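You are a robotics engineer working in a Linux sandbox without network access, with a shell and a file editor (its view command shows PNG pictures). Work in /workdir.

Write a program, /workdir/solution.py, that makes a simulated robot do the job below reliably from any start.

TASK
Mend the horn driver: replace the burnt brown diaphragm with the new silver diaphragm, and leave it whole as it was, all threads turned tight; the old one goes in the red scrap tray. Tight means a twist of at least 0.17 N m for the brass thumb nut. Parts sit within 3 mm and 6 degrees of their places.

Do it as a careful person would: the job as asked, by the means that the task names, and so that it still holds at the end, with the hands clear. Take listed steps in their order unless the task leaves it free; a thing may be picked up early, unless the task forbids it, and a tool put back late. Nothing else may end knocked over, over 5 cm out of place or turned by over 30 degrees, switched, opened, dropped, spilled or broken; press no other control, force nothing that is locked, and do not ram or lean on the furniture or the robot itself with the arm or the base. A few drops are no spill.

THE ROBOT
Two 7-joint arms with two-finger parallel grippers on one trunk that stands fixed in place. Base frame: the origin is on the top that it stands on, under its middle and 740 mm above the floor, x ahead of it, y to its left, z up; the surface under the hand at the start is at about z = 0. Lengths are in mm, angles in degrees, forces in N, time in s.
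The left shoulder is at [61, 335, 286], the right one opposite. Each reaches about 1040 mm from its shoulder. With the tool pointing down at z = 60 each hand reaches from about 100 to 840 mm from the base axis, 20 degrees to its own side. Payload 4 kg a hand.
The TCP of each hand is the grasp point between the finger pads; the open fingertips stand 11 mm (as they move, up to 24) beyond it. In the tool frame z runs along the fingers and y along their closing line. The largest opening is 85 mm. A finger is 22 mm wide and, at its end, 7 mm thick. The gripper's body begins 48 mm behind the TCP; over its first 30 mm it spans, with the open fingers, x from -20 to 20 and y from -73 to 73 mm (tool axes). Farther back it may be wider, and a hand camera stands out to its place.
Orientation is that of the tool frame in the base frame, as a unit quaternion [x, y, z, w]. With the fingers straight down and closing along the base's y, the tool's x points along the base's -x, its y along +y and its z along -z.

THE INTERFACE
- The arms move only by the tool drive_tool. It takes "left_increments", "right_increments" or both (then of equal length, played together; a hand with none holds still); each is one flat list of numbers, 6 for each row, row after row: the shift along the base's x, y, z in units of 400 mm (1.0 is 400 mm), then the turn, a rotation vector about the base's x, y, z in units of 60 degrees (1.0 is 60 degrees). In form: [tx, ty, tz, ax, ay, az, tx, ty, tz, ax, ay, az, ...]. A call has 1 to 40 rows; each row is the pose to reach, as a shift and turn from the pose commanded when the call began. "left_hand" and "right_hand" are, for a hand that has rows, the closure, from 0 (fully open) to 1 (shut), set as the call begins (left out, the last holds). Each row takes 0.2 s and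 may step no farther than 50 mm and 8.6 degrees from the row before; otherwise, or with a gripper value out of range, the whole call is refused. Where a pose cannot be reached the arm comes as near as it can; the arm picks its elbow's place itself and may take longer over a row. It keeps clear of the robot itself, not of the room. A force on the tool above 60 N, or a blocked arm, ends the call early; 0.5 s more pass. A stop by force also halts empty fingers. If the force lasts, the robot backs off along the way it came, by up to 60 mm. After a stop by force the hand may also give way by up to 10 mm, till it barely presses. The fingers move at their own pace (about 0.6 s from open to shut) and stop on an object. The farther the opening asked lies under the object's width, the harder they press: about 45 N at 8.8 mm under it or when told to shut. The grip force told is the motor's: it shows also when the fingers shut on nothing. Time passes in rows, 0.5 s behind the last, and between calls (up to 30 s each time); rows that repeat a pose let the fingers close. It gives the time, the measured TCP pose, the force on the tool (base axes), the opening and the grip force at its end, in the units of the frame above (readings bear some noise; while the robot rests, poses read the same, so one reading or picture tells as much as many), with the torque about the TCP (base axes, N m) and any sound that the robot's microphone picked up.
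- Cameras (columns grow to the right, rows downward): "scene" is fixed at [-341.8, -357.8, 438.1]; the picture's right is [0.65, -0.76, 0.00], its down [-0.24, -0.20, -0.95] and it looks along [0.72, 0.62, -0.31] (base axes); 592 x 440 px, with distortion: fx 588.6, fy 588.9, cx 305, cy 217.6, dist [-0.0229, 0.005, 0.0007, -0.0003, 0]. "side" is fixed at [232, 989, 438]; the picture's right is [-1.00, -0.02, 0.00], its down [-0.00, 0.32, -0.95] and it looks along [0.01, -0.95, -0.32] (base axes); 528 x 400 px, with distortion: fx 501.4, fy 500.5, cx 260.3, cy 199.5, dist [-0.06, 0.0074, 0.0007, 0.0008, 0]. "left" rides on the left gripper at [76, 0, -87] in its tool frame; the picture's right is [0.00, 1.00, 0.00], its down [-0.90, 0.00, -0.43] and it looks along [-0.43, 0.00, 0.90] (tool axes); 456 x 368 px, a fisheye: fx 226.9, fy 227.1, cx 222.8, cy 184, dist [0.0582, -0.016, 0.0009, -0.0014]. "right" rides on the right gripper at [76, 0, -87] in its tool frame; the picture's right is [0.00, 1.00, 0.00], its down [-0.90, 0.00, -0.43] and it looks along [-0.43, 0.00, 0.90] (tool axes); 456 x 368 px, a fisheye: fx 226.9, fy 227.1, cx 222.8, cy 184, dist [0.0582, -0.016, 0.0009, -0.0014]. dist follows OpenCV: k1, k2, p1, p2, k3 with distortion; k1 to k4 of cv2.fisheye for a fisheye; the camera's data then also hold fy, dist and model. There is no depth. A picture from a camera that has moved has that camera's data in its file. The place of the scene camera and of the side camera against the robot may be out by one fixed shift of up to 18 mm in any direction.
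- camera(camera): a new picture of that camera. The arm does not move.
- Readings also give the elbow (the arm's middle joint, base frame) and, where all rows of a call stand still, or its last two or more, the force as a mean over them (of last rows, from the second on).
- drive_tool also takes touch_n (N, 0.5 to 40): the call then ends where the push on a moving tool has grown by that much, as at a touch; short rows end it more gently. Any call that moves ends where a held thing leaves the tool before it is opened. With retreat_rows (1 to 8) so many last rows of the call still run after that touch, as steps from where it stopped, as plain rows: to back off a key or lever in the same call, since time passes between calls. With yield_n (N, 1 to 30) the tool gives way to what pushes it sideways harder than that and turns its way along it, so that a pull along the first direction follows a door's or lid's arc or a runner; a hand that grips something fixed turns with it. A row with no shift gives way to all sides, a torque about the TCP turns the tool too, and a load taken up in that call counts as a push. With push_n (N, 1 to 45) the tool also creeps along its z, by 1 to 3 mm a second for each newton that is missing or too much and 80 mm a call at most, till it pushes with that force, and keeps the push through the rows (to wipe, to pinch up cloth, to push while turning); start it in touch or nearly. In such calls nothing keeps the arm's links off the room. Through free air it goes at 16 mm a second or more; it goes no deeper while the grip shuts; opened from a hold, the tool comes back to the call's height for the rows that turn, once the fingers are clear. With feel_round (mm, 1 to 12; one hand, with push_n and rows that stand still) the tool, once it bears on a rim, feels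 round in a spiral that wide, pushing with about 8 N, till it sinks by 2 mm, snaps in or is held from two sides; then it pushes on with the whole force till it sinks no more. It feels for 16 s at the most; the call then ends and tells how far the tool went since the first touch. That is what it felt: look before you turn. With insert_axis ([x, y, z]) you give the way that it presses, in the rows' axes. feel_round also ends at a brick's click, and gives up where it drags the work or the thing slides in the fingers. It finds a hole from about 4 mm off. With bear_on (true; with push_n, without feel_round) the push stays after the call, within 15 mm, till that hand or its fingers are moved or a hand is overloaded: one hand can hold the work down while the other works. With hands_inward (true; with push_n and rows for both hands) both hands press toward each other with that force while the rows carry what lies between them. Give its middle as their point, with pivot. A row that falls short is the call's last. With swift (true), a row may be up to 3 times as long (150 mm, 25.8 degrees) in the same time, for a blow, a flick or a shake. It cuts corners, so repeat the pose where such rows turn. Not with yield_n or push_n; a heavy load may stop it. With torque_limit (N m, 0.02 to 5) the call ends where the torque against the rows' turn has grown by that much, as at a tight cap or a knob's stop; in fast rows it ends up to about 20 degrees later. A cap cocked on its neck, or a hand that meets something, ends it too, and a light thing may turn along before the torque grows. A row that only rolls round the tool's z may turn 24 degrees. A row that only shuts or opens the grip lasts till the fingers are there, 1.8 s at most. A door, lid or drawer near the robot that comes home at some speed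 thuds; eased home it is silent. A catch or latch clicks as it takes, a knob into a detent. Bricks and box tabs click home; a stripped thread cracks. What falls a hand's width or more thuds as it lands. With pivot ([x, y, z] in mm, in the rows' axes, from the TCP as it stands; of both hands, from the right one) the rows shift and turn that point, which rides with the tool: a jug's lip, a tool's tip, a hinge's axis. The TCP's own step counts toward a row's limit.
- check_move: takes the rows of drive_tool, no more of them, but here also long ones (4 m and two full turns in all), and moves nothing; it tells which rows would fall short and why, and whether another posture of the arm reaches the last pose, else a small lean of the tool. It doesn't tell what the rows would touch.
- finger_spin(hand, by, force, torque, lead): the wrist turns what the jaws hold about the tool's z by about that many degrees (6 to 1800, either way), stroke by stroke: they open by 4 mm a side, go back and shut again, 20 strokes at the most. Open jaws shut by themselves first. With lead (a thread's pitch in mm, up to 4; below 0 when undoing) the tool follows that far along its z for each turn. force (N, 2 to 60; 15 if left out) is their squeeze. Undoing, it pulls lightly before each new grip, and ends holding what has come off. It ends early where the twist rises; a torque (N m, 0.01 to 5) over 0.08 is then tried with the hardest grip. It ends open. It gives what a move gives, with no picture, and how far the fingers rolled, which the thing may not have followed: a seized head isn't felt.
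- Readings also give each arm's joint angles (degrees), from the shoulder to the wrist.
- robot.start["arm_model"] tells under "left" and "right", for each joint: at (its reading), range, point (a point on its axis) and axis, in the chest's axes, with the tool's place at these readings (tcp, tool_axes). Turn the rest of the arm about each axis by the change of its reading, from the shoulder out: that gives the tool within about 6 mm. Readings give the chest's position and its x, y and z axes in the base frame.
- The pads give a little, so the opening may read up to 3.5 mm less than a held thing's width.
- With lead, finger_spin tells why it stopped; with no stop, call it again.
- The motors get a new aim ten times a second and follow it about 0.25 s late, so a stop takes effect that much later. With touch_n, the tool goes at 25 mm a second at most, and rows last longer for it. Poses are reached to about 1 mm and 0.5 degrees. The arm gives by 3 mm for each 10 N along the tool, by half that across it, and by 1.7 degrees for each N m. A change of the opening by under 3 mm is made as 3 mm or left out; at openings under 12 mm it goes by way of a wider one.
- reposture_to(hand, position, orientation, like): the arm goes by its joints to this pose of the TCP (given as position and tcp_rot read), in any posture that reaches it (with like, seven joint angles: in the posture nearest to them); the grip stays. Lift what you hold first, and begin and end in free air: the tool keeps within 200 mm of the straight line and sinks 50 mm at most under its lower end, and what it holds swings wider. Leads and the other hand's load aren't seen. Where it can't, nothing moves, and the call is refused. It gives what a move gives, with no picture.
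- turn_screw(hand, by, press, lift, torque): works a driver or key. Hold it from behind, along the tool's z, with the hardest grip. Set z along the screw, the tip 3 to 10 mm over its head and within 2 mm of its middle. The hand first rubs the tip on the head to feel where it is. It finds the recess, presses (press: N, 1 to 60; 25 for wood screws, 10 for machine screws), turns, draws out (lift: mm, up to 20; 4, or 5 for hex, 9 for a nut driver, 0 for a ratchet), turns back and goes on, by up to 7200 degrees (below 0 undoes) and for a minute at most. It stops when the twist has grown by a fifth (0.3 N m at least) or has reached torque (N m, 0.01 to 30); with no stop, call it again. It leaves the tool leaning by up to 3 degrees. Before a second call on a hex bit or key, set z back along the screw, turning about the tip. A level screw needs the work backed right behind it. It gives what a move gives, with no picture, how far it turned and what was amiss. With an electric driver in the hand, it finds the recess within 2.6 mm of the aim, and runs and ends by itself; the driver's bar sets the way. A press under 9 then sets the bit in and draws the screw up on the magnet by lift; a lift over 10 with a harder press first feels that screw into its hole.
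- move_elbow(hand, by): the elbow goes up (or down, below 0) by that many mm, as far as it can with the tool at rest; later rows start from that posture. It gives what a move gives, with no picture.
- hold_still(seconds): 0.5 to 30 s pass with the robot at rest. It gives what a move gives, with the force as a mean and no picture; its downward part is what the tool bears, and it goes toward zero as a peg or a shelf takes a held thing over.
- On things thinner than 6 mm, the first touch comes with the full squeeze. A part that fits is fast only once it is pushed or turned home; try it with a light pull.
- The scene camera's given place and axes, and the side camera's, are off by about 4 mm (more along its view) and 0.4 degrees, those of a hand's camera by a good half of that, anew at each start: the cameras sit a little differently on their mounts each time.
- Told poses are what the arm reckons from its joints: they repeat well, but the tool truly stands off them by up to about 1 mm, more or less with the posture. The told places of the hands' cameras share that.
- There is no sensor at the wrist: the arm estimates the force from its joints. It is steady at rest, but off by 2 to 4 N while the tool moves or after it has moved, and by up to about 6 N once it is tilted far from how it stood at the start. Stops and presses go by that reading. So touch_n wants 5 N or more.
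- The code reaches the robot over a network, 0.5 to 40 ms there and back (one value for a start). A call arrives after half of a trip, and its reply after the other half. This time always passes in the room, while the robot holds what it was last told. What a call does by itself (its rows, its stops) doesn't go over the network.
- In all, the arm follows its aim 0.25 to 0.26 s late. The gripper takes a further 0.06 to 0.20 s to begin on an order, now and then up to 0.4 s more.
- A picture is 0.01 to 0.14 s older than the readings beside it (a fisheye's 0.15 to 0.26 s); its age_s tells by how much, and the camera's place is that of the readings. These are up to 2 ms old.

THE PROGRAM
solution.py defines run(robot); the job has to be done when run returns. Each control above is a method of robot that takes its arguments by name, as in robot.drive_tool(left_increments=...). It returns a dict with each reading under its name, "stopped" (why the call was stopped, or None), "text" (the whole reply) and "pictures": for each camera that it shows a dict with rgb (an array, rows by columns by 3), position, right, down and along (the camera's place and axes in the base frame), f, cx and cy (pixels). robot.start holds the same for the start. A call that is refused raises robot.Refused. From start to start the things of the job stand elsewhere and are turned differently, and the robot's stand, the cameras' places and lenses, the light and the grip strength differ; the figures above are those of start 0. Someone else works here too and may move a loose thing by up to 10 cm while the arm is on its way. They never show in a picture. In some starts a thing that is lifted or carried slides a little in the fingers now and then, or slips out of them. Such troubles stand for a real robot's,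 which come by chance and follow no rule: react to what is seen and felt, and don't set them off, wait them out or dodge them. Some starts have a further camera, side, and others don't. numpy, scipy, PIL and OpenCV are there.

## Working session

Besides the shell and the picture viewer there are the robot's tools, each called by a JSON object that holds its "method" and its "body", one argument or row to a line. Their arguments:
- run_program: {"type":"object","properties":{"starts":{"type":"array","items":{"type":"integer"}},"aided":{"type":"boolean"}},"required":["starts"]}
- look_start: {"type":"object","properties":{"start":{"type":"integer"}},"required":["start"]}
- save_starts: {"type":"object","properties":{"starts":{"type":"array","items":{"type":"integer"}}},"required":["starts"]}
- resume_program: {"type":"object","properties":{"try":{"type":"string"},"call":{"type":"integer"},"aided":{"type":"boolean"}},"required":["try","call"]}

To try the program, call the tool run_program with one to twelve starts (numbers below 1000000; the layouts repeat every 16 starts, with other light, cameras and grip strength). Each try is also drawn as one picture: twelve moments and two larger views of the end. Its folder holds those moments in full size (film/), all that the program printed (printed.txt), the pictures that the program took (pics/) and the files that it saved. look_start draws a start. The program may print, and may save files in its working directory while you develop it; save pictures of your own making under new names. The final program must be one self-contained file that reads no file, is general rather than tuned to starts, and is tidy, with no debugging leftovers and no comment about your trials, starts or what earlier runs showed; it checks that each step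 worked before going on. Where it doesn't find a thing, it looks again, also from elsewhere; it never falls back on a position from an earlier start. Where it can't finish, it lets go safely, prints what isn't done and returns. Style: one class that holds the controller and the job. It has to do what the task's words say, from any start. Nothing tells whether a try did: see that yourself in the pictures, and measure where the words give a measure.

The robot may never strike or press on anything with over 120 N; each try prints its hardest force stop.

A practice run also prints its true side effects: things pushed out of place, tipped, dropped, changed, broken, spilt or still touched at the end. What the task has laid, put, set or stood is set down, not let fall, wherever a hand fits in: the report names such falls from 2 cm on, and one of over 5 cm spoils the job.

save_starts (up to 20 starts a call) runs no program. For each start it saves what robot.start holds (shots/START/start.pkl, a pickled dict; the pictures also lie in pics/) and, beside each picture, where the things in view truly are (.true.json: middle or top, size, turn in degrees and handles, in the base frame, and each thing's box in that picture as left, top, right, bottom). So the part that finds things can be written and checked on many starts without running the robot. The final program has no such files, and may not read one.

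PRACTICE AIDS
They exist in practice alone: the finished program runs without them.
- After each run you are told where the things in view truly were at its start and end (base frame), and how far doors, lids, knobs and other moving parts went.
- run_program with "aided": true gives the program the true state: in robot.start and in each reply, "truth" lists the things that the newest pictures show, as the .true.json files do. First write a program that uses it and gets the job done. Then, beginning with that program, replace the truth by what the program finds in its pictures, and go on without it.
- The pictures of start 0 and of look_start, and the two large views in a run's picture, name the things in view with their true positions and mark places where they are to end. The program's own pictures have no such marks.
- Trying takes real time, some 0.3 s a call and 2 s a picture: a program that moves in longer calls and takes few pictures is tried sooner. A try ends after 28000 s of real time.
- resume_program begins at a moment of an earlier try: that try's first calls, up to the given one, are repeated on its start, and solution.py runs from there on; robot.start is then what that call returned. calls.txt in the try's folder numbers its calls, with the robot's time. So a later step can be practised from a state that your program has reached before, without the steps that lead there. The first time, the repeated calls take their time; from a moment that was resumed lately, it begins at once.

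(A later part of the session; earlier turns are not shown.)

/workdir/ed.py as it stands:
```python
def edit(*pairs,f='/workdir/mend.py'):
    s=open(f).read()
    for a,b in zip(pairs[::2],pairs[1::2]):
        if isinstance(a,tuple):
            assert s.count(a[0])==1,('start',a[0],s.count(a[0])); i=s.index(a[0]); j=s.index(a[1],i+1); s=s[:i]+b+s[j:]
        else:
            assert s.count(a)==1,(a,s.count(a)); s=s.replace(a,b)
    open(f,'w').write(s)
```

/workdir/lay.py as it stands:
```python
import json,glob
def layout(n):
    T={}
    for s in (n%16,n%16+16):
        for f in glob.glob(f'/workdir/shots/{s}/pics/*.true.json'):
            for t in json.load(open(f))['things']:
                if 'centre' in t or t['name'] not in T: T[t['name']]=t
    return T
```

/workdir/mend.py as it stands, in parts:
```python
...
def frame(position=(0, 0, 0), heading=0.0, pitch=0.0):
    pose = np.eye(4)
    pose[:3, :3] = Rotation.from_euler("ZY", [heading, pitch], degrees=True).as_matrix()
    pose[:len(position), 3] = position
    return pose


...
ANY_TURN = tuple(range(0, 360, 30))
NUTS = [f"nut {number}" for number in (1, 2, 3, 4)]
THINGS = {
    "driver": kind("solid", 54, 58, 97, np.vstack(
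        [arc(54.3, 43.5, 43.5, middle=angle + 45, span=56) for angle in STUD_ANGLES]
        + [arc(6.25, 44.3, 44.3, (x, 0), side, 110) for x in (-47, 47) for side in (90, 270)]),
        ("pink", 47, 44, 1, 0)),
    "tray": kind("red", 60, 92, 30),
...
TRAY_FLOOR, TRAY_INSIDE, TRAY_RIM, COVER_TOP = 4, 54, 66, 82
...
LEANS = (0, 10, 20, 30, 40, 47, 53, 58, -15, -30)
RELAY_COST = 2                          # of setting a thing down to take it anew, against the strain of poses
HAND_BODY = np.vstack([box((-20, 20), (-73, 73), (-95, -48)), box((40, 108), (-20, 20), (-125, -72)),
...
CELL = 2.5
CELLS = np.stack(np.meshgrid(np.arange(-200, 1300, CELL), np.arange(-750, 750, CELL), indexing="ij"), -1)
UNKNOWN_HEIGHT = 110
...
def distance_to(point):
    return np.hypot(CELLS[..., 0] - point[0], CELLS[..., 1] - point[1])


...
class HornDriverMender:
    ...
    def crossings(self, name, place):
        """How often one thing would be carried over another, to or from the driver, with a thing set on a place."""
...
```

```bash
cd /workdir && sed -n 860,1290p mend.py
```

```text
    def spots(self, name):
        """Poses for a thing on free table round the driver."""
        extent, heights = THINGS[name].extent, self.heights(name)
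        room, elbow_room = (ndimage.distance_transform_edt(heights <= limit) * CELL for limit in (0, UNKNOWN_HEIGHT))
        cost = (distance_to(self.loose["driver"][:, 3]) + 8 * np.maximum(max(75, extent + 40) - room, 0)
                + 4 * np.maximum(130 - elbow_room, 0))
        cost[(room < extent + 20) | (distance_to(self.loose["tray"][:, 3]) < TRAY_INSIDE)] = np.inf
        cost[CELLS[..., 0] < 170] = np.inf
        spots = []
        while len(spots) < 12 and np.isfinite(cost.min()):
            spots.append(CELLS[np.unravel_index(cost.argmin(), cost.shape)])
            cost[distance_to(spots[-1]) < 60] = np.inf
        if not spots:
            raise RuntimeError(f"there is no room for the {name}")
        return [frame(spot, turn) for spot in spots for turn in ANY_TURN]

    def crossings(self, name, place):
        """How often one thing would be carried over another, to or from the driver, with a thing set on a place."""
        count, hub = 0, self.loose["driver"][:2, 3]
        for other in set(self.loose) - {name, "driver"}:
            (nearer, short), (farther, long) = sorted([(name, place[:2, 3] - hub), (other, self.loose[other][:2, 3] - hub)],
                                                      key=lambda entry: np.linalg.norm(entry[1]))
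            along, across = short @ frame(heading=bearing(long))[:2, :2]
            gap = THINGS[nearer].extent + min(THINGS[farther].extent, 54) + 25
            count += along > STUD_RADIUS and abs(across) < gap and (farther not in NUTS or nearer == "tray")
        return count

    def costs(self, name, poses, grasps, squeeze=0):
        """The strain of holding a thing in each of the poses, with each hand, in each of the grasps.

        With a squeeze, what stands next to the thing counts without a margin, and shrunk by so many cells.
        """
        heights = {False: self.heights(name), True: self.heights(name, "driver")}
        if squeeze and name in self.surroundings:
            close = distance_to(poses[0][:, 3]) < THINGS[name].extent + 45
            heights[False][close] = ndimage.minimum_filter(heights[False] * ~self.surroundings[name], squeeze)[close]
        square = [grasp[2, 2] < -0.999 and round(bearing(grasp[:, 0])) % 360 in THINGS[name].turns for grasp in grasps]
        strains = [[[self.strain(hand, pose @ grasp, name, heights[on_driver(pose)])
                     if fits or toppled(pose) or not on_driver(pose) else np.inf for grasp, fits in zip(grasps, square)]
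                    for hand in SIDES] for pose in poses]
        return np.array(strains) + [[[self.crossings(name, pose)]] for pose in poses]

    def plan(self, name, goals):
        """The hand and grasp that take a thing to one of the goals, or else to a spot where it can be taken anew."""
        start = self.where(name)
        grasps = grasps_of(name, start)
        for squeeze in (0, 1, 5, 11):
            taking = self.costs(name, [start], grasps, squeeze)
            if taking.min() < 10:
                break
        taking += [[0.7 * (hand != self.hand)] for hand in SIDES]
        if self.perched(name) and name not in NUTS:     # close the fingers along its level line
            taking += [10 * abs((start @ grasp)[:, 1] @ self.loose[name][:, 2]) for grasp in grasps]
        possible = np.isfinite(taking).any((0, 1))
        if not possible.any():
            raise RuntimeError(f"no hand gets at the {name}")

        def best(places, leaving, direct=False):
            total = taking + leaving
            place, hand, grasp = np.unravel_index(total.argmin(), total.shape)
            return SimpleNamespace(hand=list(SIDES)[hand], grasp=grasps[grasp], goal=places[place], direct=direct,
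                                   cost=total.min() + RELAY_COST * (not direct))

        if toppled(start):
            grasps, taking = np.array(grasps)[possible], taking[..., possible]
            places, onward = self.stages_of_righting(name)
            insecure = [2 * grasp[2, 1] ** 2 + abs(moved(np.linalg.inv(grasp), NUT_HEAD)[0]) / 6 for grasp in grasps]
            route = best(places, self.costs(name, places, grasps) + onward + insecure)
        else:
            leaving = self.costs(name, goals, grasps)
            route = best(goals, leaving, direct=True)
            if route.cost > 2 * RELAY_COST:
                spots = self.spots(name)
                between = self.costs(name, spots, grasps)
                relay = best(spots, between + (between + leaving.min(0)).min((1, 2), keepdims=True))
                route = relay if relay.cost < route.cost else route
        if not np.isfinite(route.cost):
            raise RuntimeError(f"no hand can take the {name} where it belongs")
        return route

    def stages_of_righting(self, name):
        """Poses in which a toppled nut can be set down, and what it costs from each to get the nut upright."""
        spots = self.spots(name)
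        places, onward = [], np.zeros((0, 1, 1))
        for resting, tilts in SETTLING_TILTS.items():
            cost = np.zeros((len(spots), 1, 1))
            if places:
                starts = [tipped(spot, resting) for spot in spots]
                grasps = [grasp for grasp in grasps_of(name, starts[0]) if abs(grasp[1, 1]) > 0.99]
                leaving = (self.costs(name, places, grasps) + onward).min(0) + RELAY_COST
                cost = (self.costs(name, starts, grasps) + leaving).min((1, 2), keepdims=True)
            for tilt in tilts:
                places += [tipped(spot, tilt) for spot in spots]
                onward = np.concatenate([onward, cost + 1.5 * (tilt != resting)])
        return places, onward

    def strain(self, hand, pose, name, heights):
        """How awkward it is for an arm to hold a thing in a pose; infinite where it can't."""
        if pose[2, 2] > 0 or abs(pose[2, 1]) > 0.05:
            return np.inf
        twist, lean = self.to_polar(pose, hand)[3:]
        if not -38 < lean < 62 or abs(twist) > 130 - 1.5 * abs(lean):
            return np.inf
        elbow, wrist = self.arm(hand, pose)
        stretch = np.linalg.norm(wrist - self.shoulders[hand] + [[0, 0, 0], [0, 0, 35]], axis=1)
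        forearm = (wrist - elbow) / FOREARM
        bend = np.degrees(np.arccos(np.clip(pose[:3, 2] @ forearm, -1, 1)))
        sideways = abs(towards(lean)[1] * towards(twist)[1])     # much of this flips a wrist that is nearly straight
        if stretch.min() < REACH[0] or stretch.max() > REACH[1] or bend > 112:
            return np.inf
        hull = hand_hull(2 * THINGS[name].radius + 12)
        bent_down = lean < 0 or pose[2, 2] < forearm[2]
        if sideways > max(0.2, 0.68 * towards(bend)[1] * bent_down) or self.intrusion(hand, pose, hull, heights) > 0:
            return np.inf
        viewing = raised(pose @ frame(-CAMERA_PLACE[:2]), UNKNOWN_HEIGHT)
        hitches = sum(hand == other and (abs(pose - aim) < [0.4, 0.4, 0.4, 30]).all() for other, aim in self.shunned)
        return ((twist / 110) ** 2 + abs(lean) / 20 + ((stretch[0] - 500) / 230) ** 4 + 2 * hitches
                + 5 * (self.intrusion(hand, viewing, hull, heights) > 0) + 20 * (not self.open_air[cell_of(wrist)]))

    def arm(self, hand, pose):
        """Where elbow and wrist are, with the elbow up."""
        wrist = moved(pose, [0, 0, -HAND])
        along = wrist - self.shoulders[hand]
        length = np.linalg.norm(along)
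        along /= length
        up = [0, 0, 1] - along[2] * along
        ahead = min((length ** 2 + UPPER_ARM ** 2 - FOREARM ** 2) / (2 * length), UPPER_ARM)
        return self.shoulders[hand] + ahead * along + np.sqrt(UPPER_ARM ** 2 - ahead ** 2) * up / np.linalg.norm(up), wrist

    def intrusion(self, hand, pose, hull, heights):
        """How deep hand or arm would be in what stands on the table."""
        elbow, wrist = self.arm(hand, pose)
        links = np.vstack([np.linspace(wrist, elbow, 12), np.linspace(elbow, self.shoulders[hand], 16)[:10]])
        underside = (links[:, None] + [[0, 0, -48], [0, 45, -25], [0, -45, -25], [45, 0, -25], [-45, 0, -25]])
        points = np.vstack([moved(pose, hull), underside.reshape(-1, 3)])
        return (heights[cell_of(points)] - points[:, 2]).max()

    # ------------------------------------------------------------------------------------- looking

    def look(self):
        self.readings = self.robot.hold_still(seconds=0.5)
        picture = develop(self.robot.camera(camera=self.hand)["pictures"][self.hand],
                          self.mounts.get(self.hand, np.eye(4)))
        self.bare |= ndimage.binary_opening(from_above(picture, 0, picture["colours"]["table"])[0] > 0.5)
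        self.blank_leaflet(picture)
        return picture

    def blank_leaflet(self, picture):
        """Keep the drawings on the leaflet from being taken for parts."""
        if self.leaflet is not None:
            covered = np.zeros(picture["image"].shape[:2], np.uint8)
            cv2.fillConvexPoly(covered, cv2.convexHull(project(picture, leaflet_points(self.leaflet)).astype(np.int32)), 1)
            picture["colours"]["seen"] &= (covered == 0) | picture["colours"]["table"]

    def blank_nuts(self, picture, sought):
        """Keep the other nuts from being taken for the one that is sought."""
        for name in set(NUTS) & {*self.loose, *self.mounted} - {sought}:
            covered = cv2.dilate(nut_silhouette(picture, self.where(name)), np.ones((5, 5), np.uint8))
            picture["colours"]["seen"] &= (covered == 0) | picture["colours"]["table"]

    def look_around(self):
        for hand in [self.hand] if self.held else sorted(SIDES, key=lambda hand: hand != self.hand):
            self.switch_to(hand)
            for lookout in LOOKOUTS:
                self.travel(self.from_polar(*lookout))
                yield self.look()

    def look_at(self, pose, tool, extent, aside=(0, 0)):
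        """A picture, with the tool turned as given, that shows so much round a pose clear of the fingers."""
        height = max(150, 3.3 * extent)
        camera = pose[:3, 3] + tool[:3, 2] * height / tool[2, 2] + tool[:3, :2] @ aside
        self.travel(shifted(tool, camera - moved(tool, CAMERA_PLACE)))
        return self.look()

    def easy_tool(self, pose):
        """A turn of the tool in which the working hand can look at a pose."""
        away = pose[:2, 3] - self.shoulders[self.hand][:2]
        return tool_frame(pose[:3, 3], bearing(away), np.interp(np.linalg.norm(away), [100, 280, 750, 1050], [-20, 0, 0, 40]))

    def note(self, name, pose):
        self.loose[name] = pose
        self.bare |= distance_to(middle(name, pose)) < THINGS[name].extent + 20

    def note_sighting(self, name, pose):
        """Of the turns of a thing that look alike, note the one that is nearest to its last."""
        mark = THINGS[name].mark
        if mark or not toppled(pose):
            period, last = 360 / mark[3] if mark else 1, self.loose.get(name, pose)
            pose = pose @ frame(heading=period * round(wrap(bearing(last[:, 1]) - bearing(pose[:, 1])) / period))
        self.note(name, pose)

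    def room_for(self, name):
        """The cells on which a thing can be: those not taken by the robot or by something else."""
        allowed = np.all([distance_to(foot) > 90 for foot in (*self.shoulders.values(), (0, 0))], 0)
        for other, pose in self.loose.items():
            may_lie_on_it = other == "tray" or (name == self.lost and name not in NUTS and other != "driver")
            if other != name and name not in ("tray", "driver") and not may_lie_on_it:
                allowed &= distance_to(middle(other, pose)) > THINGS[other].radius + 5
        return allowed

    def recognise(self, picture, name, up_on_driver=False):
        """The pose of a thing that lies on the table or in the tray, or else loose on the driver; or None."""
        thing, allowed = THINGS[name], self.room_for(name)
        self.surroundings[name] = from_above(picture, 0, picture["colours"]["table"])[0] > 0.5
        if name in NUTS:
            self.blank_nuts(picture, name)
        if up_on_driver and name not in NUTS:
            return find_askew(picture, thing, self.seat(name), 25)
        if up_on_driver:
            allowed = distance_to(self.loose["driver"][:, 3]) < THINGS["cover"].radius
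        score, place = find_blob(picture, thing, allowed, COVER_TOP * up_on_driver)
        pose = frame((*place, COVER_TOP * up_on_driver)) if score > 0.35 else None
        if pose is None or thing.outline is None:
            return pose
        if "tray" in self.loose and near(pose, self.loose["tray"], TRAY_INSIDE):
            pose = raised(pose, TRAY_FLOOR)
        ground, freedom = pose[2, 3], LEVEL if self.hand in self.mounts else ANY_HEIGHT
        if thing.mark:
            starts = [shifted(pose, start) for start in circles([0, 5], [0], 4)[3:]]
            pose, _ = fit_outline(picture, arc(thing.radius, *thing.outline[0, 4:]), *starts, freedom=freedom)
            pose = find_heading(picture, thing, pose)
            if pose is None:
                return None
        pose, share = fit_outline(picture, thing.outline, pose, freedom=freedom)
        askew = find_askew(picture, thing, pose, 12) if name == self.lost and thing.mark and share < 0.65 else None
        if askew is not None and askew[2, 3] > ground + 5:
            return askew
        return raised(pose, ground - pose[2, 3]) if share > 0.3 or name in NUTS else None

    def sight(self, name, tool=None):
        """Look at a thing and note its pose. Gives the picture if it was where expected, else None."""
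        expected, thing = self.loose[name], THINGS[name]
        tool = self.easy_tool(expected) if tool is None else tool
        picture = self.look_at(frame(middle(name, expected)), tool, thing.extent)
        pose = self.recognise(picture, name, on_driver(expected))
        if pose is not None and name in NUTS:
            ground = frame(pose[:3, 3], bearing((ground_under(expected) if toppled(expected) else self.easy_tool(pose))[:, 0]))
            aslant = self.look_at(frame(middle(name, pose)), tool, thing.extent, (55, 0))
            self.blank_nuts(aslant, name)
            pose = find_attitude(picture, aslant, ground)
        if pose is None:
            self.search(name)
            return None
        self.note_sighting(name, pose)
        return picture if near(self.loose[name], expected, 8, 20 if toppled(pose) else 8) else None

    def confirm(self, name):
        """Find a thing where it now stands. Gives the picture."""
        for _ in range(4):
            picture = self.sight(name)
            if picture is not None:
                return picture
        raise RuntimeError(f"the {name} can't be made out well enough")

    def follow(self, name, goal, grasp):
        """Look again at the thing on which a goal lies. Gives the goal, moved along with that thing."""
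        self.aim = goal @ grasp
        goal = np.linalg.inv(self.loose[name]) @ goal
        for _ in range(4):
            if self.sight(name, self.loose[name] @ goal @ grasp) is not None:
                return self.loose[name] @ goal
        raise RuntimeError(f"the {name} can't be made out well enough")

    def search(self, name):
        """Look for a thing from higher up, then from all lookouts, and take a close look at what resembles it."""
        thing = THINGS[name]

        def pictures():
            for known in (name, "driver"):
                if known in self.loose:
                    yield self.look_at(self.loose[known], self.easy_tool(self.loose[known]), 115, (40, 0))
            yield from self.look_around()

        for picture in pictures():
            in_front = CELLS[..., 0] > np.where(SIDES[self.hand] * CELLS[..., 1] < -150, 200, -40)
            score, place = find_blob(picture, thing, self.room_for(name) & in_front)
            if score > 0.3:
                guess = frame((*place, thing.height / 2))
                pose = self.recognise(self.look_at(guess, self.easy_tool(guess), thing.extent, (15, 0)), name)
                if pose is not None:
                    return self.note_sighting(name, pose)
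        raise RuntimeError(f"the {name} is nowhere to be seen")

    def is_seated(self, *names):
        """Whether parts are seen in their places in the driver."""
        picture = self.confirm("driver")
        for name in names:
            thing = THINGS[name]
            pose, share = fit_outline(picture, thing.outline, self.seat(name), reach=3)
            in_place = near(pose, self.seat(name), 2.5, 4 if thing.mark else 180)
            if share < 0.3 or not in_place or not shows_colours(picture, thing, pose):
                return False
        return True

    def calibrate(self):
        """Find how the working hand's camera sits, from pictures of the driver taken from several sides."""
        self.confirm("driver")
        flange = raised(self.loose["driver"], 45)
        views = []
        for twist, extent, aside in ((0, 45, (60, 0)), (0, 80, (20, 50)), (-90, 60, (20, 0)), (-90, 50, (60, -30)),
                                     (0, 60, (20, -50)), (90, 60, (20, 0)), (90, 50, (60, 30))):
            picture = self.look_at(flange, frame(heading=twist) @ self.easy_tool(flange), extent, aside)
            pose = self.recognise(picture, "driver")
            if pose is not None and near(pose, self.loose["driver"], 25, 4):
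                views.append((picture, pose))
        if len(views) < 5:
            raise RuntimeError("the driver isn't seen from enough sides")
        mount, share = fit_mount(*zip(*views))
        if share < 0.5:
            raise RuntimeError("the pictures of the driver don't agree")
        self.mounts[self.hand] = mount

    # -------------------------------------------------------------------------------------- moving

    def reading(self, name):
        return self.readings[f"{self.hand}_{name}"]

    def tool(self):
        pose = frame(self.reading("position"))
        pose[:3, :3] = Rotation.from_quat(self.reading("tcp_rot")).as_matrix()
        return pose

    def call(self, control, **arguments):
        self.readings = getattr(self.robot, control)(hand=self.hand, **arguments)

    def expect_at(self, pose):
        if self.readings["stopped"] or not near(self.tool(), pose, 6, 3):
            raise RuntimeError(self.readings["stopped"] or f"the {self.hand} hand fell short of its pose")

    def to_polar(self, pose, hand):
        wrist = moved(pose, [0, 0, -HAND])
        away = wrist[:2] - self.shoulders[hand][:2]
        return np.array([-SIDES[hand] * bearing(away), np.linalg.norm(away), wrist[2],
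                         -SIDES[hand] * wrap(bearing(pose[:, 0]) - bearing(away)), bearing([-pose[2, 2], pose[2, 0]])])

    def from_polar(self, swing, distance, height, twist, lean):
        """The tool's pose for a place of the wrist, which is drawn in or out as far as the arm's reach demands."""
        shoulder, inward = self.shoulders[self.hand], -SIDES[self.hand]
        distance = np.clip(distance, *np.sqrt(np.maximum(np.square(REACH) - (height - shoulder[2]) ** 2, 0)))
        wrist = shoulder[:2] + distance * towards(inward * swing)
        return tool_frame((*wrist, height), inward * (swing + twist), lean) @ frame((0, 0, HAND))

    def rest(self):
        self.travel(self.from_polar(*REST))

    def switch_to(self, hand):
        if hand != self.hand:
            self.rest()
            self.hand = hand

    def drive(self, poses, step=25, turn_step=7, opening=None, **options):
        """Go straight from pose to pose. Gives the reason if the robot stopped on the way."""
        path = []
        for start, end in zip([self.tool(), *poses], poses):
            shift, turn = difference(start, end)
            count = int(max(np.linalg.norm(shift) / step, np.linalg.norm(turn) / turn_step)) + 1
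            for part in np.linspace(0, 1, count + 1)[1:]:
                pose = nudge([0, 0, 0, *part * turn]) @ start
                pose[:3, 3] = start[:3, 3] + part * shift
                path.append(pose)
        if opening is not None:
            options[f"{self.hand}_hand"] = float(np.clip(1 - opening / 85, 0, 1))
        for first in range(0, len(path), 22):
            piece = path[first:first + 22]
            rows = [np.concatenate(difference(self.tool(), pose)) / np.repeat([400, 60], 3) for pose in piece + piece[-1:]]
            self.readings = self.robot.drive_tool(**{f"{self.hand}_increments": np.round(rows, 6).ravel().tolist()}, **options)
            if self.readings["stopped"] or not near(self.tool(), piece[-1], 10, 1.5):
                break
        return self.readings["stopped"]

    def set_opening(self, opening):
        self.drive([self.tool()] * 3, opening=opening)

    def rise(self, height):
        self.drive([raised(self.tool(), height)], step=6)

    def travel(self, goal, opening=None):
        """Go over whatever is in the way to a pose, or to as low above it as is safe."""
        ends = np.array([self.to_polar(pose, self.hand) for pose in (self.tool(), goal)])
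        ends[0, 3] += 360 * round((self.reading("joint angles")[6] - ends[0, 3]) / 360)
        stations = list(ends)
        if ends[:, 4].min() < 10 and ends[:, 4].max() > 12:     # twist the tool while it leans little
            between = ends[0] + (ends[1] - ends[0]) * (10 - ends[0, 4]) / (ends[1, 4] - ends[0, 4])
            stations.insert(1, np.r_[between[:3], ends[ends[:, 4].argmax(), 3], 10])
        path = np.vstack([ends[0]] + [np.linspace(start, end, int((abs(end - start) / [2, 18, 20, 5, 4]).max()) + 2)[1:]
                                      for start, end in zip(stations, stations[1:])])
        hull = hand_hull(opening or self.reading("grip_width"))
        if self.held is not None:
            underside = circles(np.linspace(0, THINGS[self.held.name].extent, 4), [0])
            hull = np.vstack([hull, moved(np.linalg.inv(self.held.grasp), underside)])
        heights = np.maximum(ndimage.maximum_filter(self.heights(), 7), 30) + 12
        floor = np.array([place[2] + self.intrusion(self.hand, self.from_polar(*place), hull, heights) for place in path])
        ends[1, 2] = max(ends[1, 2], floor[-1])
        path[:, 2] = np.maximum(path[:, 2], ndimage.maximum_filter1d(floor, 3))
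        path = np.vstack([path, ends[1]])
        for piece in np.split(path, np.flatnonzero(np.diff(abs(path[:, 3] - path[0, 3]) // 42)) + 1):
            self.drive([self.from_polar(*place) for place in piece])
            self.expect_held()
            self.expect_at(self.from_polar(*piece[-1]))
            if abs(self.reading("joint angles")[2]) > 18:      # turning the tool swings the elbow aside
                self.call("move_elbow", by=200)
        if opening is not None:
            self.set_opening(opening)

    def home_in(self, pose):
        """Bring the fingertips to a pose exactly: by equal slanting steps, so that no joint reverses in the last."""
        slant = np.r_[2 * towards(bearing(pose[:3, 3] - self.shoulders[self.hand]) + 90), 5]
        if self.drive([shifted(pose, 3 * slant), shifted(pose, 2 * slant)], step=5, touch_n=15):
            self.expect_held()
            self.rise(20)
            raise RuntimeError("the hand met something on its way down")
        for left in (1, 0):
            tips = [0, 0, fingertip(self.reading("grip_width"))]
            self.drive([shifted(self.tool(), moved(pose, tips) + left * slant - moved(self.tool(), tips))], step=3)
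        self.expect_held()
        self.expect_at(pose)

    def lower(self, pose):
        """Go straight down to the height of a pose, or until something is touched. Gives the way that is left."""
        for force in (7, 10):
            left = (self.tool() - pose)[2, 3]
            if force == 7 or left > 4:
                self.drive([raised(self.tool(), -left)], step=2, touch_n=force)
                self.expect_held()
        return (self.tool() - pose)[2, 3]


def run(robot):
    HornDriverMender(robot).run()
```

```bash
cd /workdir && cat t32.py; echo ------; cat t8.py; echo -----; cat ld.py; echo -----; cat ev.py; echo ----; cat droptest.py; echo ----; cat torqtest.py; ls runs | tail -40
```

```text
from t8 import *
import mend
def over(m,name,a,b):
    P=np.linspace(a,b,20); hit=np.zeros(20,bool); who=set()
    for o,p in m.loose.items():
        if o in(name,'driver') or (name in NUTS and o!='tray') or (o=='tray' and name[0]=='o'): continue
        h=np.linalg.norm(P-p[:2,3],axis=1)<(THINGS[name].extent+THINGS[name].radius)/2+(THINGS[o].extent+THINGS[o].radius)/2; hit|=h
    return hit.mean()
tot=[]
for n in map(int,sys.argv[1:]):
    m=state(n); out=[]; t0=time.time()
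    def go(name,goals,mount=False):
        for _ in range(4):
            try: r=m.plan(name,goals() if mount or name not in NUTS else [m.seat(name)])
            except RuntimeError as e: out.append('!!'+str(e));return
            m.hand=r.hand; a=m.where(name); m.mounted.discard(name)
            if not mount and name[0]!='o':
                g=grasps_of(name,a)[0] if name in NUTS else r.grasp
                T=a@r.grasp; m.tool=lambda:T; m.held=types.SimpleNamespace(name=name,grasp=g); m.set_on_table=lambda s:setattr(r,'goal',s); m.set_aside(); m.held=None; r.grasp=g
            b=(r.goal@r.grasp@frame((-76,0,0)))[:2,3]; v=over(m,name,a[:2,3],b)
            tot.append((name in NUTS,v))
            if not(name in NUTS and mount): out.append(f"{name[:3]}{r.hand[0]}{'' if r.direct else '*'}{'' if mount else (r.goal-m.loose['driver'])[:2,3]}{v:.1f}".replace('0.0',''))
            m.note(name,r.goal)
            if r.direct:
                if mount: m.loose.pop(name); m.mounted.add(name)
                return
    for name in NUTS+['cover','ring']: go(name,lambda:m.spots(name))
    go('old diaphragm',lambda:[frame((*m.loose["tray"][:2, 3], TRAY_FLOOR), turn) for turn in ANY_TURN])
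    for name in ['new diaphragm','ring','cover']+NUTS: go(name,lambda:[m.seat(name)],True)
    print(n,round(time.time()-t0),'s',' '.join(out).replace('. ',' ').replace('.]',']').replace('  ',' '),flush=True)
T=np.array(tot); print('flat %.3f nuts %.3f'%(T[T[:,0]==0,1].mean(),T[T[:,0]==1,1].mean()))
------
import pickle,glob,time,types,lay,os,sys
from mend import *
from t7 import load
np.set_printoptions(precision=0,suppress=True,linewidth=200)
def state(n):
    m=HornDriverMender(types.SimpleNamespace(start=pickle.load(open(f'shots/{n}/start.pkl','rb'))))
    T=lay.layout(n); f=f'/tmp/bare{n}.npy'
    if not os.path.exists(f):
        d=f'runs/010_start{n+32}'
        if os.path.exists(d): np.save(f,load(d)[1])
        else: np.save(f,(CELLS[...,0]>-30)&(CELLS[...,0]<1250)&(CELLS[...,1]>-380)&(CELLS[...,1]<450))
    m.bare=np.load(f)
    m.open_air=ndimage.distance_transform_edt(table_top(m.bare)|(CELLS[..., 0] < 250) & (abs(CELLS[..., 1]) < 400))*CELL>70
    m.leaflet=frame(T['leaflet']['centre'][:2],T['leaflet']['yaw'])
    for nn,tn in(('driver','horn driver magnet'),('tray','red scrap tray'),('new diaphragm','new silver diaphragm')):
        m.note(nn,frame((T[tn].get('centre') or T[tn].get('top'))[:2],T[tn].get('yaw',0)))
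    return m
def desc(m,name,r):
    a=m.to_polar(m.where(name)@r.grasp,r.hand);b=m.to_polar(r.goal@r.grasp,r.hand)
    return f"{name[:3]+name[-1]}:{r.hand[0]}{'' if r.direct else '*'} tw{a[3]:.0f}>{b[3]:.0f}"+(f" L{a[4]:.0f}" if abs(a[4])>1 else '')
if __name__=='__main__':
  for n in map(int,sys.argv[1:]) if sys.argv[1:] else range(16):
    m=state(n);out=[];t0=time.time()
    def go(name,goals,mount=False):
        for _ in range(4):
            try: r=m.plan(name,goals())
            except RuntimeError as e: out.append('!!'+str(e));return
            out.append(desc(m,name,r)+('' if mount and r.direct else str(r.goal[:2,3]))); m.hand=r.hand
            m.mounted.discard(name); m.note(name,r.goal)
            if r.direct:
                if mount: m.loose.pop(name); m.mounted.add(name)
                return
    for name in NUTS+['cover','ring']: go(name,lambda:m.spots(name))
    go('old diaphragm',lambda:[frame((*m.loose["tray"][:2, 3], TRAY_FLOOR), turn) for turn in ANY_TURN])
    for name in ['new diaphragm','ring','cover']+NUTS: go(name,lambda:[m.seat(name)],True)
    print(n,round(time.time()-t0),'s',' | '.join(out),flush=True)
-----
import pickle,glob,json,types,importlib
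from mend import *
from PIL import Image,ImageDraw
np.set_printoptions(precision=2,suppress=True,linewidth=200)
def shot(run,k):
    f=sorted([x for x in glob.glob(f'/workdir/runs/{run}/pics/*.png') if '/000_' not in x],key=lambda x:int(x.split('/')[-1].split('_')[0]))[-npics(run):][k-1]
    s=json.load(open(f[:-4]+'.json')); s['rgb']=np.array(Image.open(f).convert('RGB')); return s
def st(run,k): return pickle.load(open(f'/workdir/runs/{run}/s_{k:03d}.pkl','rb'))
def pic(run,k,mount=None):
    s=st(run,k); return develop(shot(run,k),s['mounts'].get(s['hand'],np.eye(4)) if mount is None else mount)
def npics(run): return len(glob.glob(f'/workdir/runs/{run}/s_*.pkl'))
def mender(run,k):
    s=st(run,k); m=HornDriverMender(types.SimpleNamespace(start=pickle.load(open('/workdir/shots/0/start.pkl','rb'))))
    for a in('hand','readings','mounts','loose','mounted','held','leaflet'): setattr(m,a,s[a])
    m.bare=np.unpackbits(s['bare'])[:m.bare.size].reshape(m.bare.shape)>0
    m.open_air=ndimage.distance_transform_edt(table_top(m.bare)|(CELLS[..., 0] < 250) & (abs(CELLS[..., 1]) < 400))*CELL>70
    return m
def f(v): return 'None' if v is None else f"<{v[0,3]:.1f} {v[1,3]:.1f} {v[2,3]:.1f} h{bearing(v[:,0]):.1f}>"
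def outline_px(p,outline,pose):
    eye = moved(np.linalg.inv(pose), p["pose"][:3, 3])
    facing = ((eye[:2] - outline[:, :2]) * outline[:, 2:4]).sum(1) > 0
    return project(p,moved(pose,np.c_[outline[:, :2], np.where(facing, outline[:, 4], outline[:, 5])]))
def crop(p,c,r,size=450,marks=(),text=''):
    x,y=int(c[0])-r,int(c[1])-r; s=size/(2*r)
    im=Image.fromarray(np.asarray(p['rgb'])).crop((x,y,x+2*r,y+2*r)).resize((size,size),Image.BICUBIC); d=ImageDraw.Draw(im)
    for pts,col in zip(marks,['red','cyan','yellow','magenta']):
        for q in pts:
            u,v=(q[0]+.5-x)*s,(q[1]+.5-y)*s; d.ellipse((u-1,v-1,u+1,v+1),fill=col)
    d.text((3,3),str(text),fill='yellow'); return im
def sheet(ims,cols=3,out='/tmp/m.png'):
    w,h=ims[0].size; M=Image.new('RGB',(w*min(cols,len(ims)),h*((len(ims)+cols-1)//cols)))
    for k,i in enumerate(ims): M.paste(i,((k%cols)*w,(k//cols)*h))
    M.save(out)
def truth(run,k):
    t=st(run,k)['truth']; return t if isinstance(t,list) else t['things']
def lines(run): return open(f'/workdir/runs/{run}/trace.txt').read().split('\n')
-----
import sys
from ld import *
# list truth changes of things not explained by being held; and hitch context
def hist(r,key):
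    last=None
    for k in range(1,npics(r)+1):
        T=sorted((tuple(int(v) for v in t['centre']),t['tilt']) for t in truth(r,k) if key in t['name'] and 'centre' in t and (t['centre'][2]<30 or key!='nut'))
        new=[t for t in T if t not in (last or set())]; last=(last or set())|set(T)
        if new: print(k,new,end='; ')
    print()
def ctx(r,pat,n=10,after=0):
    L=[l for l in lines(r) if 'hold_' not in l and '> recogn' not in l and '> plan' not in l]; i=[i for i,l in enumerate(L) if pat in l][0]
    import re
    for l in L[i-n:i+1+after]: print(re.sub(r' +',' ',l).replace(' t0.0','').replace('[ ','[').replace(' ]',']')[:210])
def show(r,a,b,skip=('= fit','hold_','> recogn','> plan','> hard','> sight','< sight','> lower')):
    import re
    L=lines(r); i=[i for i,l in enumerate(L) if l.endswith(f'PIC {a}')][0]; j=([i for i,l in enumerate(L) if l.endswith(f'PIC {b}')]+[len(L)])[0]
    for l in L[i:j+1]:
        if not any(s in l for s in skip): print(re.sub(r' J\[[^]]*\]','',re.sub(r' +',' ',l)).replace('[ ','[').replace(' ]',']')[:150])
def at(r,pat,n=0):
    L=lines(r); i=[i for i,l in enumerate(L) if pat in l][n]
    return int([l for l in L[:i] if 'PIC' in l][-1].split()[-1])
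def tr(r,k,*keys): print(k,[(t['name'][:9],[int(v) for v in t['centre']],t['yaw'],t['tilt']) for t in truth(r,k) if any(x in t['name'] for x in keys) and 'centre' in t])
----


def _drop_test(self):
    _CAP[0] = 2600
    rng = np.random.default_rng(int(abs(self.readings["left_position"][0] * 10)))
    for title, step, *a in [("raise", self.raise_hands), ("survey", self.survey), ("un", self.unscrew, "nut 1")]:
        if not self.attempt(title, step, *a): return

    def upright():
        for _ in range(6):
            if not toppled(self.loose["nut 1"]): return
            self.set_on_table(self.pick("nut 1").goal); self.confirm("nut 1")
        raise RuntimeError("not upright")

    def drop(k):
        self.pick("nut 1", lambda: self.spots("nut 1"))
        d = self.loose["driver"][:2, 3]
        if k == 0: xy = d + 69 * towards(rng.uniform(0, 360))
        elif k == 1:
            u = np.clip(moved(np.linalg.inv(self.leaflet), [*d, 0])[0] + rng.choice([-130, 130]), -180, 180)
            xy = moved(self.leaflet, [u, -125, 0])[:2]
        else: xy = d + 130 * towards(bearing(self.shoulders[self.hand][:2] - d) + rng.uniform(-50, 50))
        self.travel(tool_frame((*xy, 70), bearing(xy - self.shoulders[self.hand][:2]) + rng.uniform(-25, 25), 22))
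        self.set_opening(40); self.readings = self.robot.hold_still(seconds=3)
        try: self.expect_held()
        except RuntimeError: pass

    for k in range(3):
        if _t[0] > 1300: break
        self.attempt("drop", drop, k)
        ok = self.attempt("right", upright); print("drop", k, ok, round(_t[0]))
        if not ok: return
    if not self.attempt("screw", self.screw_on, "nut 1"): return
    self.reach_for("nut 1"); print("loose", [round(self.hard_twist("nut 1"), 2) for _ in range(3)])
    for _ in range(5):
        self.reach_for("nut 1")
        if self.spin_on(150): break
    for name in NUTS[:2]:
        self.reach_for(name); print("tight", [round(float(self.hard_twist(name)), 2) for _ in range(3)])
    print(self.is_seated("cover", *NUTS)); self.rest()


HornDriverMender.run = _drop_test
----


def _torque_test(self):
    _CAP[0] = 1500
    for title, step, *a in [("raise", self.raise_hands), ("survey", self.survey)]:
        if not self.attempt(title, step, *a): return

    def yaw(name):
        self.look(); T = _P[-1]["truth"]; T = T if isinstance(T, list) else T["things"]
        D = [t for t in T if "magnet" in t["name"]][0]; p = self.seat(name)[:2, 3]
        return [round(-wrap(t["yaw"] - D["yaw"])) for t in T if "nut" in t["name"] and np.hypot(*(np.array(t["centre"][:2]) - p)) < 8][0]

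    def twist(angle, speed, **k):
        self.set_opening(0); h = bearing(self.tool()[:, 0])
        stop = self.drive([self.tool() @ frame(heading=angle)], turn_step=speed, **k)
        t = self.reading("torque")[2]; self.set_opening(32); t -= self.reading("torque")[2]
        a = wrap(h - bearing(self.tool()[:, 0]))
        self.drive([self.tool() @ frame(heading=-a if stop else -angle)])
        return f"{t:.2f}" + (f"!{a:.0f}" if stop else "")

    for name in NUTS:
        self.reach_for(name); o = [yaw(name)]
        self.call("finger_spin", by=-80, lead=-THREAD_PITCH, force=45); o.append(yaw(name))
        self.reach_for(name)
        if name == "nut 1":
            for torque in (0.09, 0.13, 0.17, 0.21, 0.26, 0.35, 0.5):
                self.call("finger_spin", by=120, lead=THREAD_PITCH, force=15, torque=torque)
                o.append(f"{torque}{'!' if 'torque asked' in self.readings['text'] else ''}:{yaw(name)}")
                self.reach_for(name)
            o += [f"{twist(16, 2)}:{yaw(name)}" for _ in range(3)]
        if name == "nut 2":
            o += [f"{twist(16, 2)}:{yaw(name)}" for _ in range(9)]
            o += ["fast"] + [f"{twist(40, 8)}:{yaw(name)}" for _ in range(3)]
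        if name == "nut 3":
            o += ["fast"] + [f"{twist(40, 8)}:{yaw(name)}" for _ in range(6)]
            for limit in (0.15, 0.2, 0.25, 0.3, 0.4): o.append(f"L{limit} {twist(16, 1, torque_limit=limit)}:{yaw(name)}")
        if name == "nut 4":
            self.drive([raised(self.tool(), -3)], step=1)
            o += ["deep"] + [f"{twist(16, 2)}:{yaw(name)}" for _ in range(9)]
        print(name, *o)


HornDriverMender.run = _torque_test
013_start0
013_start11
013_start12
013_start18
013_start20
013_start29
013_start3
013_start5
013_start6
013_start7
013_start8
013_start9
014_start48
014_start49
014_start51
014_start52
014_start53
014_start54
014_start55
014_start56
014_start57
014_start59
014_start61
014_start62
015_start56
016_start48
016_start49
016_start51
016_start52
016_start53
016_start54
016_start55
016_start56
016_start57
016_start59
016_start61
016_start62
017_start49
017_start51
017_start56
```

```bash
cd /workdir && (timeout 560 python t32.py 9 1 0 3 > /tmp/a.txt 2>&1 &  timeout 560 python t32.py 2 8 12 14 > /tmp/b.txt 2>&1; wait); cat /tmp/a.txt /tmp/b.txt; python - <<'E'
import lay
for n in range(16):
    T=lay.layout(n)
    print(n,[(k[:6],[round(v) for v in (T[k].get('centre') or T[k].get('top'))[:2]]) for k in ('horn driver magnet','red scrap tray','new silver diaphragm','leaflet')], round(T['leaflet']['yaw']))
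E
```

```text
9 12 s nutr[-112  74] nutr[  0 -134] nutr[-132 -14] nutr[ 90 -102] covr[-168 -116] rinr[ -58 -224] !!no hand can take the old diaphragm where it belongs newr* newr rinr covr
1 12 s nutr[ 0 133] nutr[  0 -134] nutr[-132  0] nutr[110 -77] covr[-110 -110] rinr[110 108] oldr*[-222 -27]0.4 oldl[394 111]0.3 newr rinr covr
0 15 s nutr[ 14 -134] nutr[ 46 174] nutr[192 34] nutr[  9 -221] covr[ 134 -326]0.5 rinr[ 284 -308]0.6 oldr[ 188 -140] newr*0.2 newr rinr0.6 covr0.5
3 9 s nutr[-107 -82] nutr[-74 113] nutr[ 96 -94] nutr[-132  26] covr[ 68 126] rinr[ 200 -120]0.5 oldr[ -15 -230] newl0.2 rinl0.2 covl
flat 0.152 nuts 0.000
2 11 s nutr[ 65 118] nutr[-120 -60] nutr[-128  43] nutr[ 78 -110] covr[ -35 -150] rinr[-195 126]0.4 oldr*[ 152 -187]0.3 oldr[230 43] newr rinr0.5 covr
8 13 s nutr[ 71 -114] nutr[-114  71] nutr[ -72 -114] nutr[  1 -166] covr[-149 -36] rinr[ 166 -162]0.6 oldl*[131 136] oldr[289 -9] newl0.5 rinr0.5 covr
12 12 s nutr[115 -70] nutr[-115 -70] nutr[-72 113] nutr[-132  18] covr[145 50] rinr[-132 223]0.2 oldr*[185 183]0.1 oldr[375 84] newr rinr0.5 covr
14 13 s nutl[-134  0] nutl[-134 -88] nutl[-222  18] nutl[-150 -175] covr[ 88 -208]0.1 rinr[-242 -88]0.2 oldr*[ 30 -332]0.4 oldr[ 316 -111]0.3 newr* newr rinr0.5 covr
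flat 0.171 nuts 0.000
0 [('horn d', [191, 131]), ('red sc', [379, -9]), ('new si', [354, 288]), ('leafle', [598, 157])] -90
1 [('horn d', [585, -108]), ('red sc', [979, 3]), ('new si', [456, 37]), ('leafle', [690, 221])] -10
2 [('horn d', [495, -58]), ('red sc', [725, -15]), ('new si', [419, 139]), ('leafle', [578, 288])] -9
3 [('horn d', [317, 122]), ('red sc', [302, -108]), ('new si', [344, 364]), ('leafle', [589, 348])] -98
4 [('horn d', [250, 131]), ('red sc', [347, -150]), ('new si', [231, 337]), ('leafle', [505, 196])] -98
5 [('horn d', [277, 129]), ('red sc', [217, -89]), ('new si', [247, 363]), ('leafle', [520, 351])] -103
6 [('horn d', [243, 109]), ('red sc', [39, -148]), ('new si', [412, 304]), ('leafle', [529, -33])] -156
7 [('horn d', [304, 117]), ('red sc', [277, -125]), ('new si', [206, 315]), ('leafle', [572, 273])] -101
8 [('horn d', [564, -61]), ('red sc', [853, -70]), ('new si', [265, -120]), ('leafle', [405, 223])] 4
9 [('horn d', [600, -16]), ('red sc', [978, 24]), ('new si', [759, -20]), ('leafle', [640, 308])] 9
10 [('horn d', [537, -113]), ('red sc', [893, 67]), ('new si', [615, 75]), ('leafle', [598, 373])] 10
11 [('horn d', [582, 12]), ('red sc', [864, -58]), ('new si', [356, -81]), ('leafle', [565, 285])] -16
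12 [('horn d', [535, -233]), ('red sc', [910, -149]), ('new si', [595, -52]), ('leafle', [680, 217])] 0
13 [('horn d', [521, 125]), ('red sc', [711, 154]), ('new si', [604, -107]), ('leafle', [472, 362])] 16
14 [('horn d', [627, 50]), ('red sc', [943, -61]), ('new si', [580, -186]), ('leafle', [584, 250])] 0
15 [('horn d', [643, -22]), ('red sc', [827, 9]), ('new si', [454, 31]), ('leafle', [556, 333])] 3
```

```bash
cd /workdir && cp mend.py mend_018.py && cat > e.py <<'E'
from ed import edit
edit(('    def spots(self, name):','    def crossings('),'''    def spots(self, name):
        """Poses for a thing on free table round the driver. The nuts leave the nearest ground to the flat parts."""
        extent, heights = THINGS[name].extent, self.heights(name)
        room, elbow_room = (ndimage.distance_transform_edt(heights <= limit) * CELL for limit in (0, UNKNOWN_HEIGHT))
        cost = (abs(distance_to(self.loose["driver"][:, 3]) - NUT_DISTANCE * (name in NUTS))
                + 8 * np.maximum(max(75, extent + 40) - room, 0) + 4 * np.maximum(130 - elbow_room, 0))
        cost[(room < extent + 20) | (distance_to(self.loose["tray"][:, 3]) < TRAY_INSIDE)] = np.inf
        cost[CELLS[..., 0] < 170] = np.inf
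        spots = []
        for spacing in 10 * [60] + 8 * [150]:
            if np.isfinite(cost.min()):
                spots.append(CELLS[np.unravel_index(cost.argmin(), cost.shape)])
                cost[distance_to(spots[-1]) < spacing] = np.inf
        if not spots:
            raise RuntimeError(f"there is no room for the {name}")
        return [frame(spot, turn) for spot in spots for turn in ANY_TURN]

''',
'''RELAY_COST = 2  ''','''NUT_DISTANCE = 240                      # from the driver, at which the nuts are best set down
RELAY_COST = 2  ''')
E
python e.py; (timeout 560 python t32.py 9 1 0 3 4 5 6 7 > /tmp/a.txt 2>&1 &  timeout 560 python t32.py 2 8 12 14 10 11 13 15 > /tmp/b.txt 2>&1; wait); cat /tmp/a.txt /tmp/b.txt
```

```text
9 18 s nutr[-170 108] nutr[-138 -46] nutr[-82 118] nutr[ 98 -104] covr[ -38 -149] rinr[-225  16]0.3 oldr*[-132 -246]0.1 oldl[378 40]0.6 newl* newl rinl covr
1 15 s nutr[-165  0] nutr[ 60 -204] nutr[ -55 -204] nutr[-12 163] covr[  2 -137] rinr[-145 -104] oldr*[ 70 150] oldl[394 111] newr0.1 rinr0.2 covr
0 12 s nutr[166 39] nutr[236 14] nutr[232 84] nutr[ 16 -178] covr[ 36 206] rinr[ 242 -326]0.2 oldr[ 188 -140] newr*0.3 newr rinr0.4 covr
3 13 s nutr[ 86 -94] nutr[-147  28] nutr[-107 -82] nutr[173 -77] covr[-64 140] rinr[ 68 120] oldr[ -15 -230] newl0.2 rinl covr
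4 12 s nutr[ 80 142] nutr[ 25 -128] nutr[ -62 -131] nutr[ -40 -201] covr[ 405 -276] rinr[ 278 -356]0.7 oldr[ 97 -281]0.2 newr*0.2 newr rinr0.7 covr0.1
5 10 s nutr[ 68 -109] nutr[ 156 -109] nutr[ 118 -209] nutr[ 203 -184] covr[-60 121] rinr[ 263 -102]0.6 oldr[ -60 -218] newr0.5 rinr0.6 covr
6 12 s nutr[184 16] nutr[120 -24] nutr[ 52 184] nutr[ 70 106] covr[ -46 -156]0.1 rinr[-20 134] oldl[-204 -257]0.2 newl*0.2 newr0.2 rinr covr
7 12 s nutr[ 111 -134] nutr[-134  33] nutr[ 74 126] nutr[-104 -84] covr[ 201 -192]0.3 rinl[ 81 266] oldl[ -27 -242] newr*0.1 newr rinl covl0.3
flat 0.136 nuts 0.000
2 14 s nutr[ 25 -140] nutr[-180  30] nutr[115 -90] nutr[ -95 -107] covr[-108  80] rinr[ -5 -242] oldr*[102 158] oldr[230 43] newr0.8 rinr0.4 covr
8 16 s nutr[-122 104] nutr[ -56 -189] nutr[ 36 -146] nutr[ 41 -236] covr[-122 -94] rinr[118 -89]0.2 oldl*[131 136] oldr[289 -9] newl rinr covr
12 16 s nutr[-60 128] nutr[-142 193] nutr[-122  70] nutr[172 -72] covr[-150 -34] rinr[145 50] oldr*[-55 226]0.5 oldr[375 84]0.3 newr rinr covr
14 19 s nutl[-194 -55] nutl[-117 -140] nutl[-144  18] nutl[-204 -142] covr[ 88 -208]0.1 rinr[-390 118]0.2 oldr*[ 30 -332]0.4 oldr[ 316 -111]0.3 newr* newr rinr0.3 covr
10 16 s nutr[ 90 -192] nutr[-124 -192] nutr[-132 200] nutr[ -37 -192] covr[-122  93] rinr[ -84 -110] oldr*[ 156 -122] oldr[356 180] newl rinr covr
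11 16 s nutr[ -44 -190] nutr[-184  68] nutr[-107 108] nutr[ 36 -152] covr[-137 -12]0.1 rinr[103 -90]0.2 oldl*[-140 -182]0.5 oldl[282 -70]0.5 newl0.7 rinr covr
13 9 s nutl[-164 -100] nutl[ -88 -165] nutl[-186  5] nutl[ -34 -238] covl[  2 -140] rinr[-294  0]0.2 oldl[190 29] newr0.7 rinr0.3 covl
15 14 s nutr[-158 167] nutr[ -68 -190] nutr[-233 -58] nutr[ 30 -183] covr[-120 -96]0.1 rinr[-36 150] oldr*[ 112 -136] oldr[184 31] newr0.2 rinr covr
flat 0.125 nuts 0.000
```

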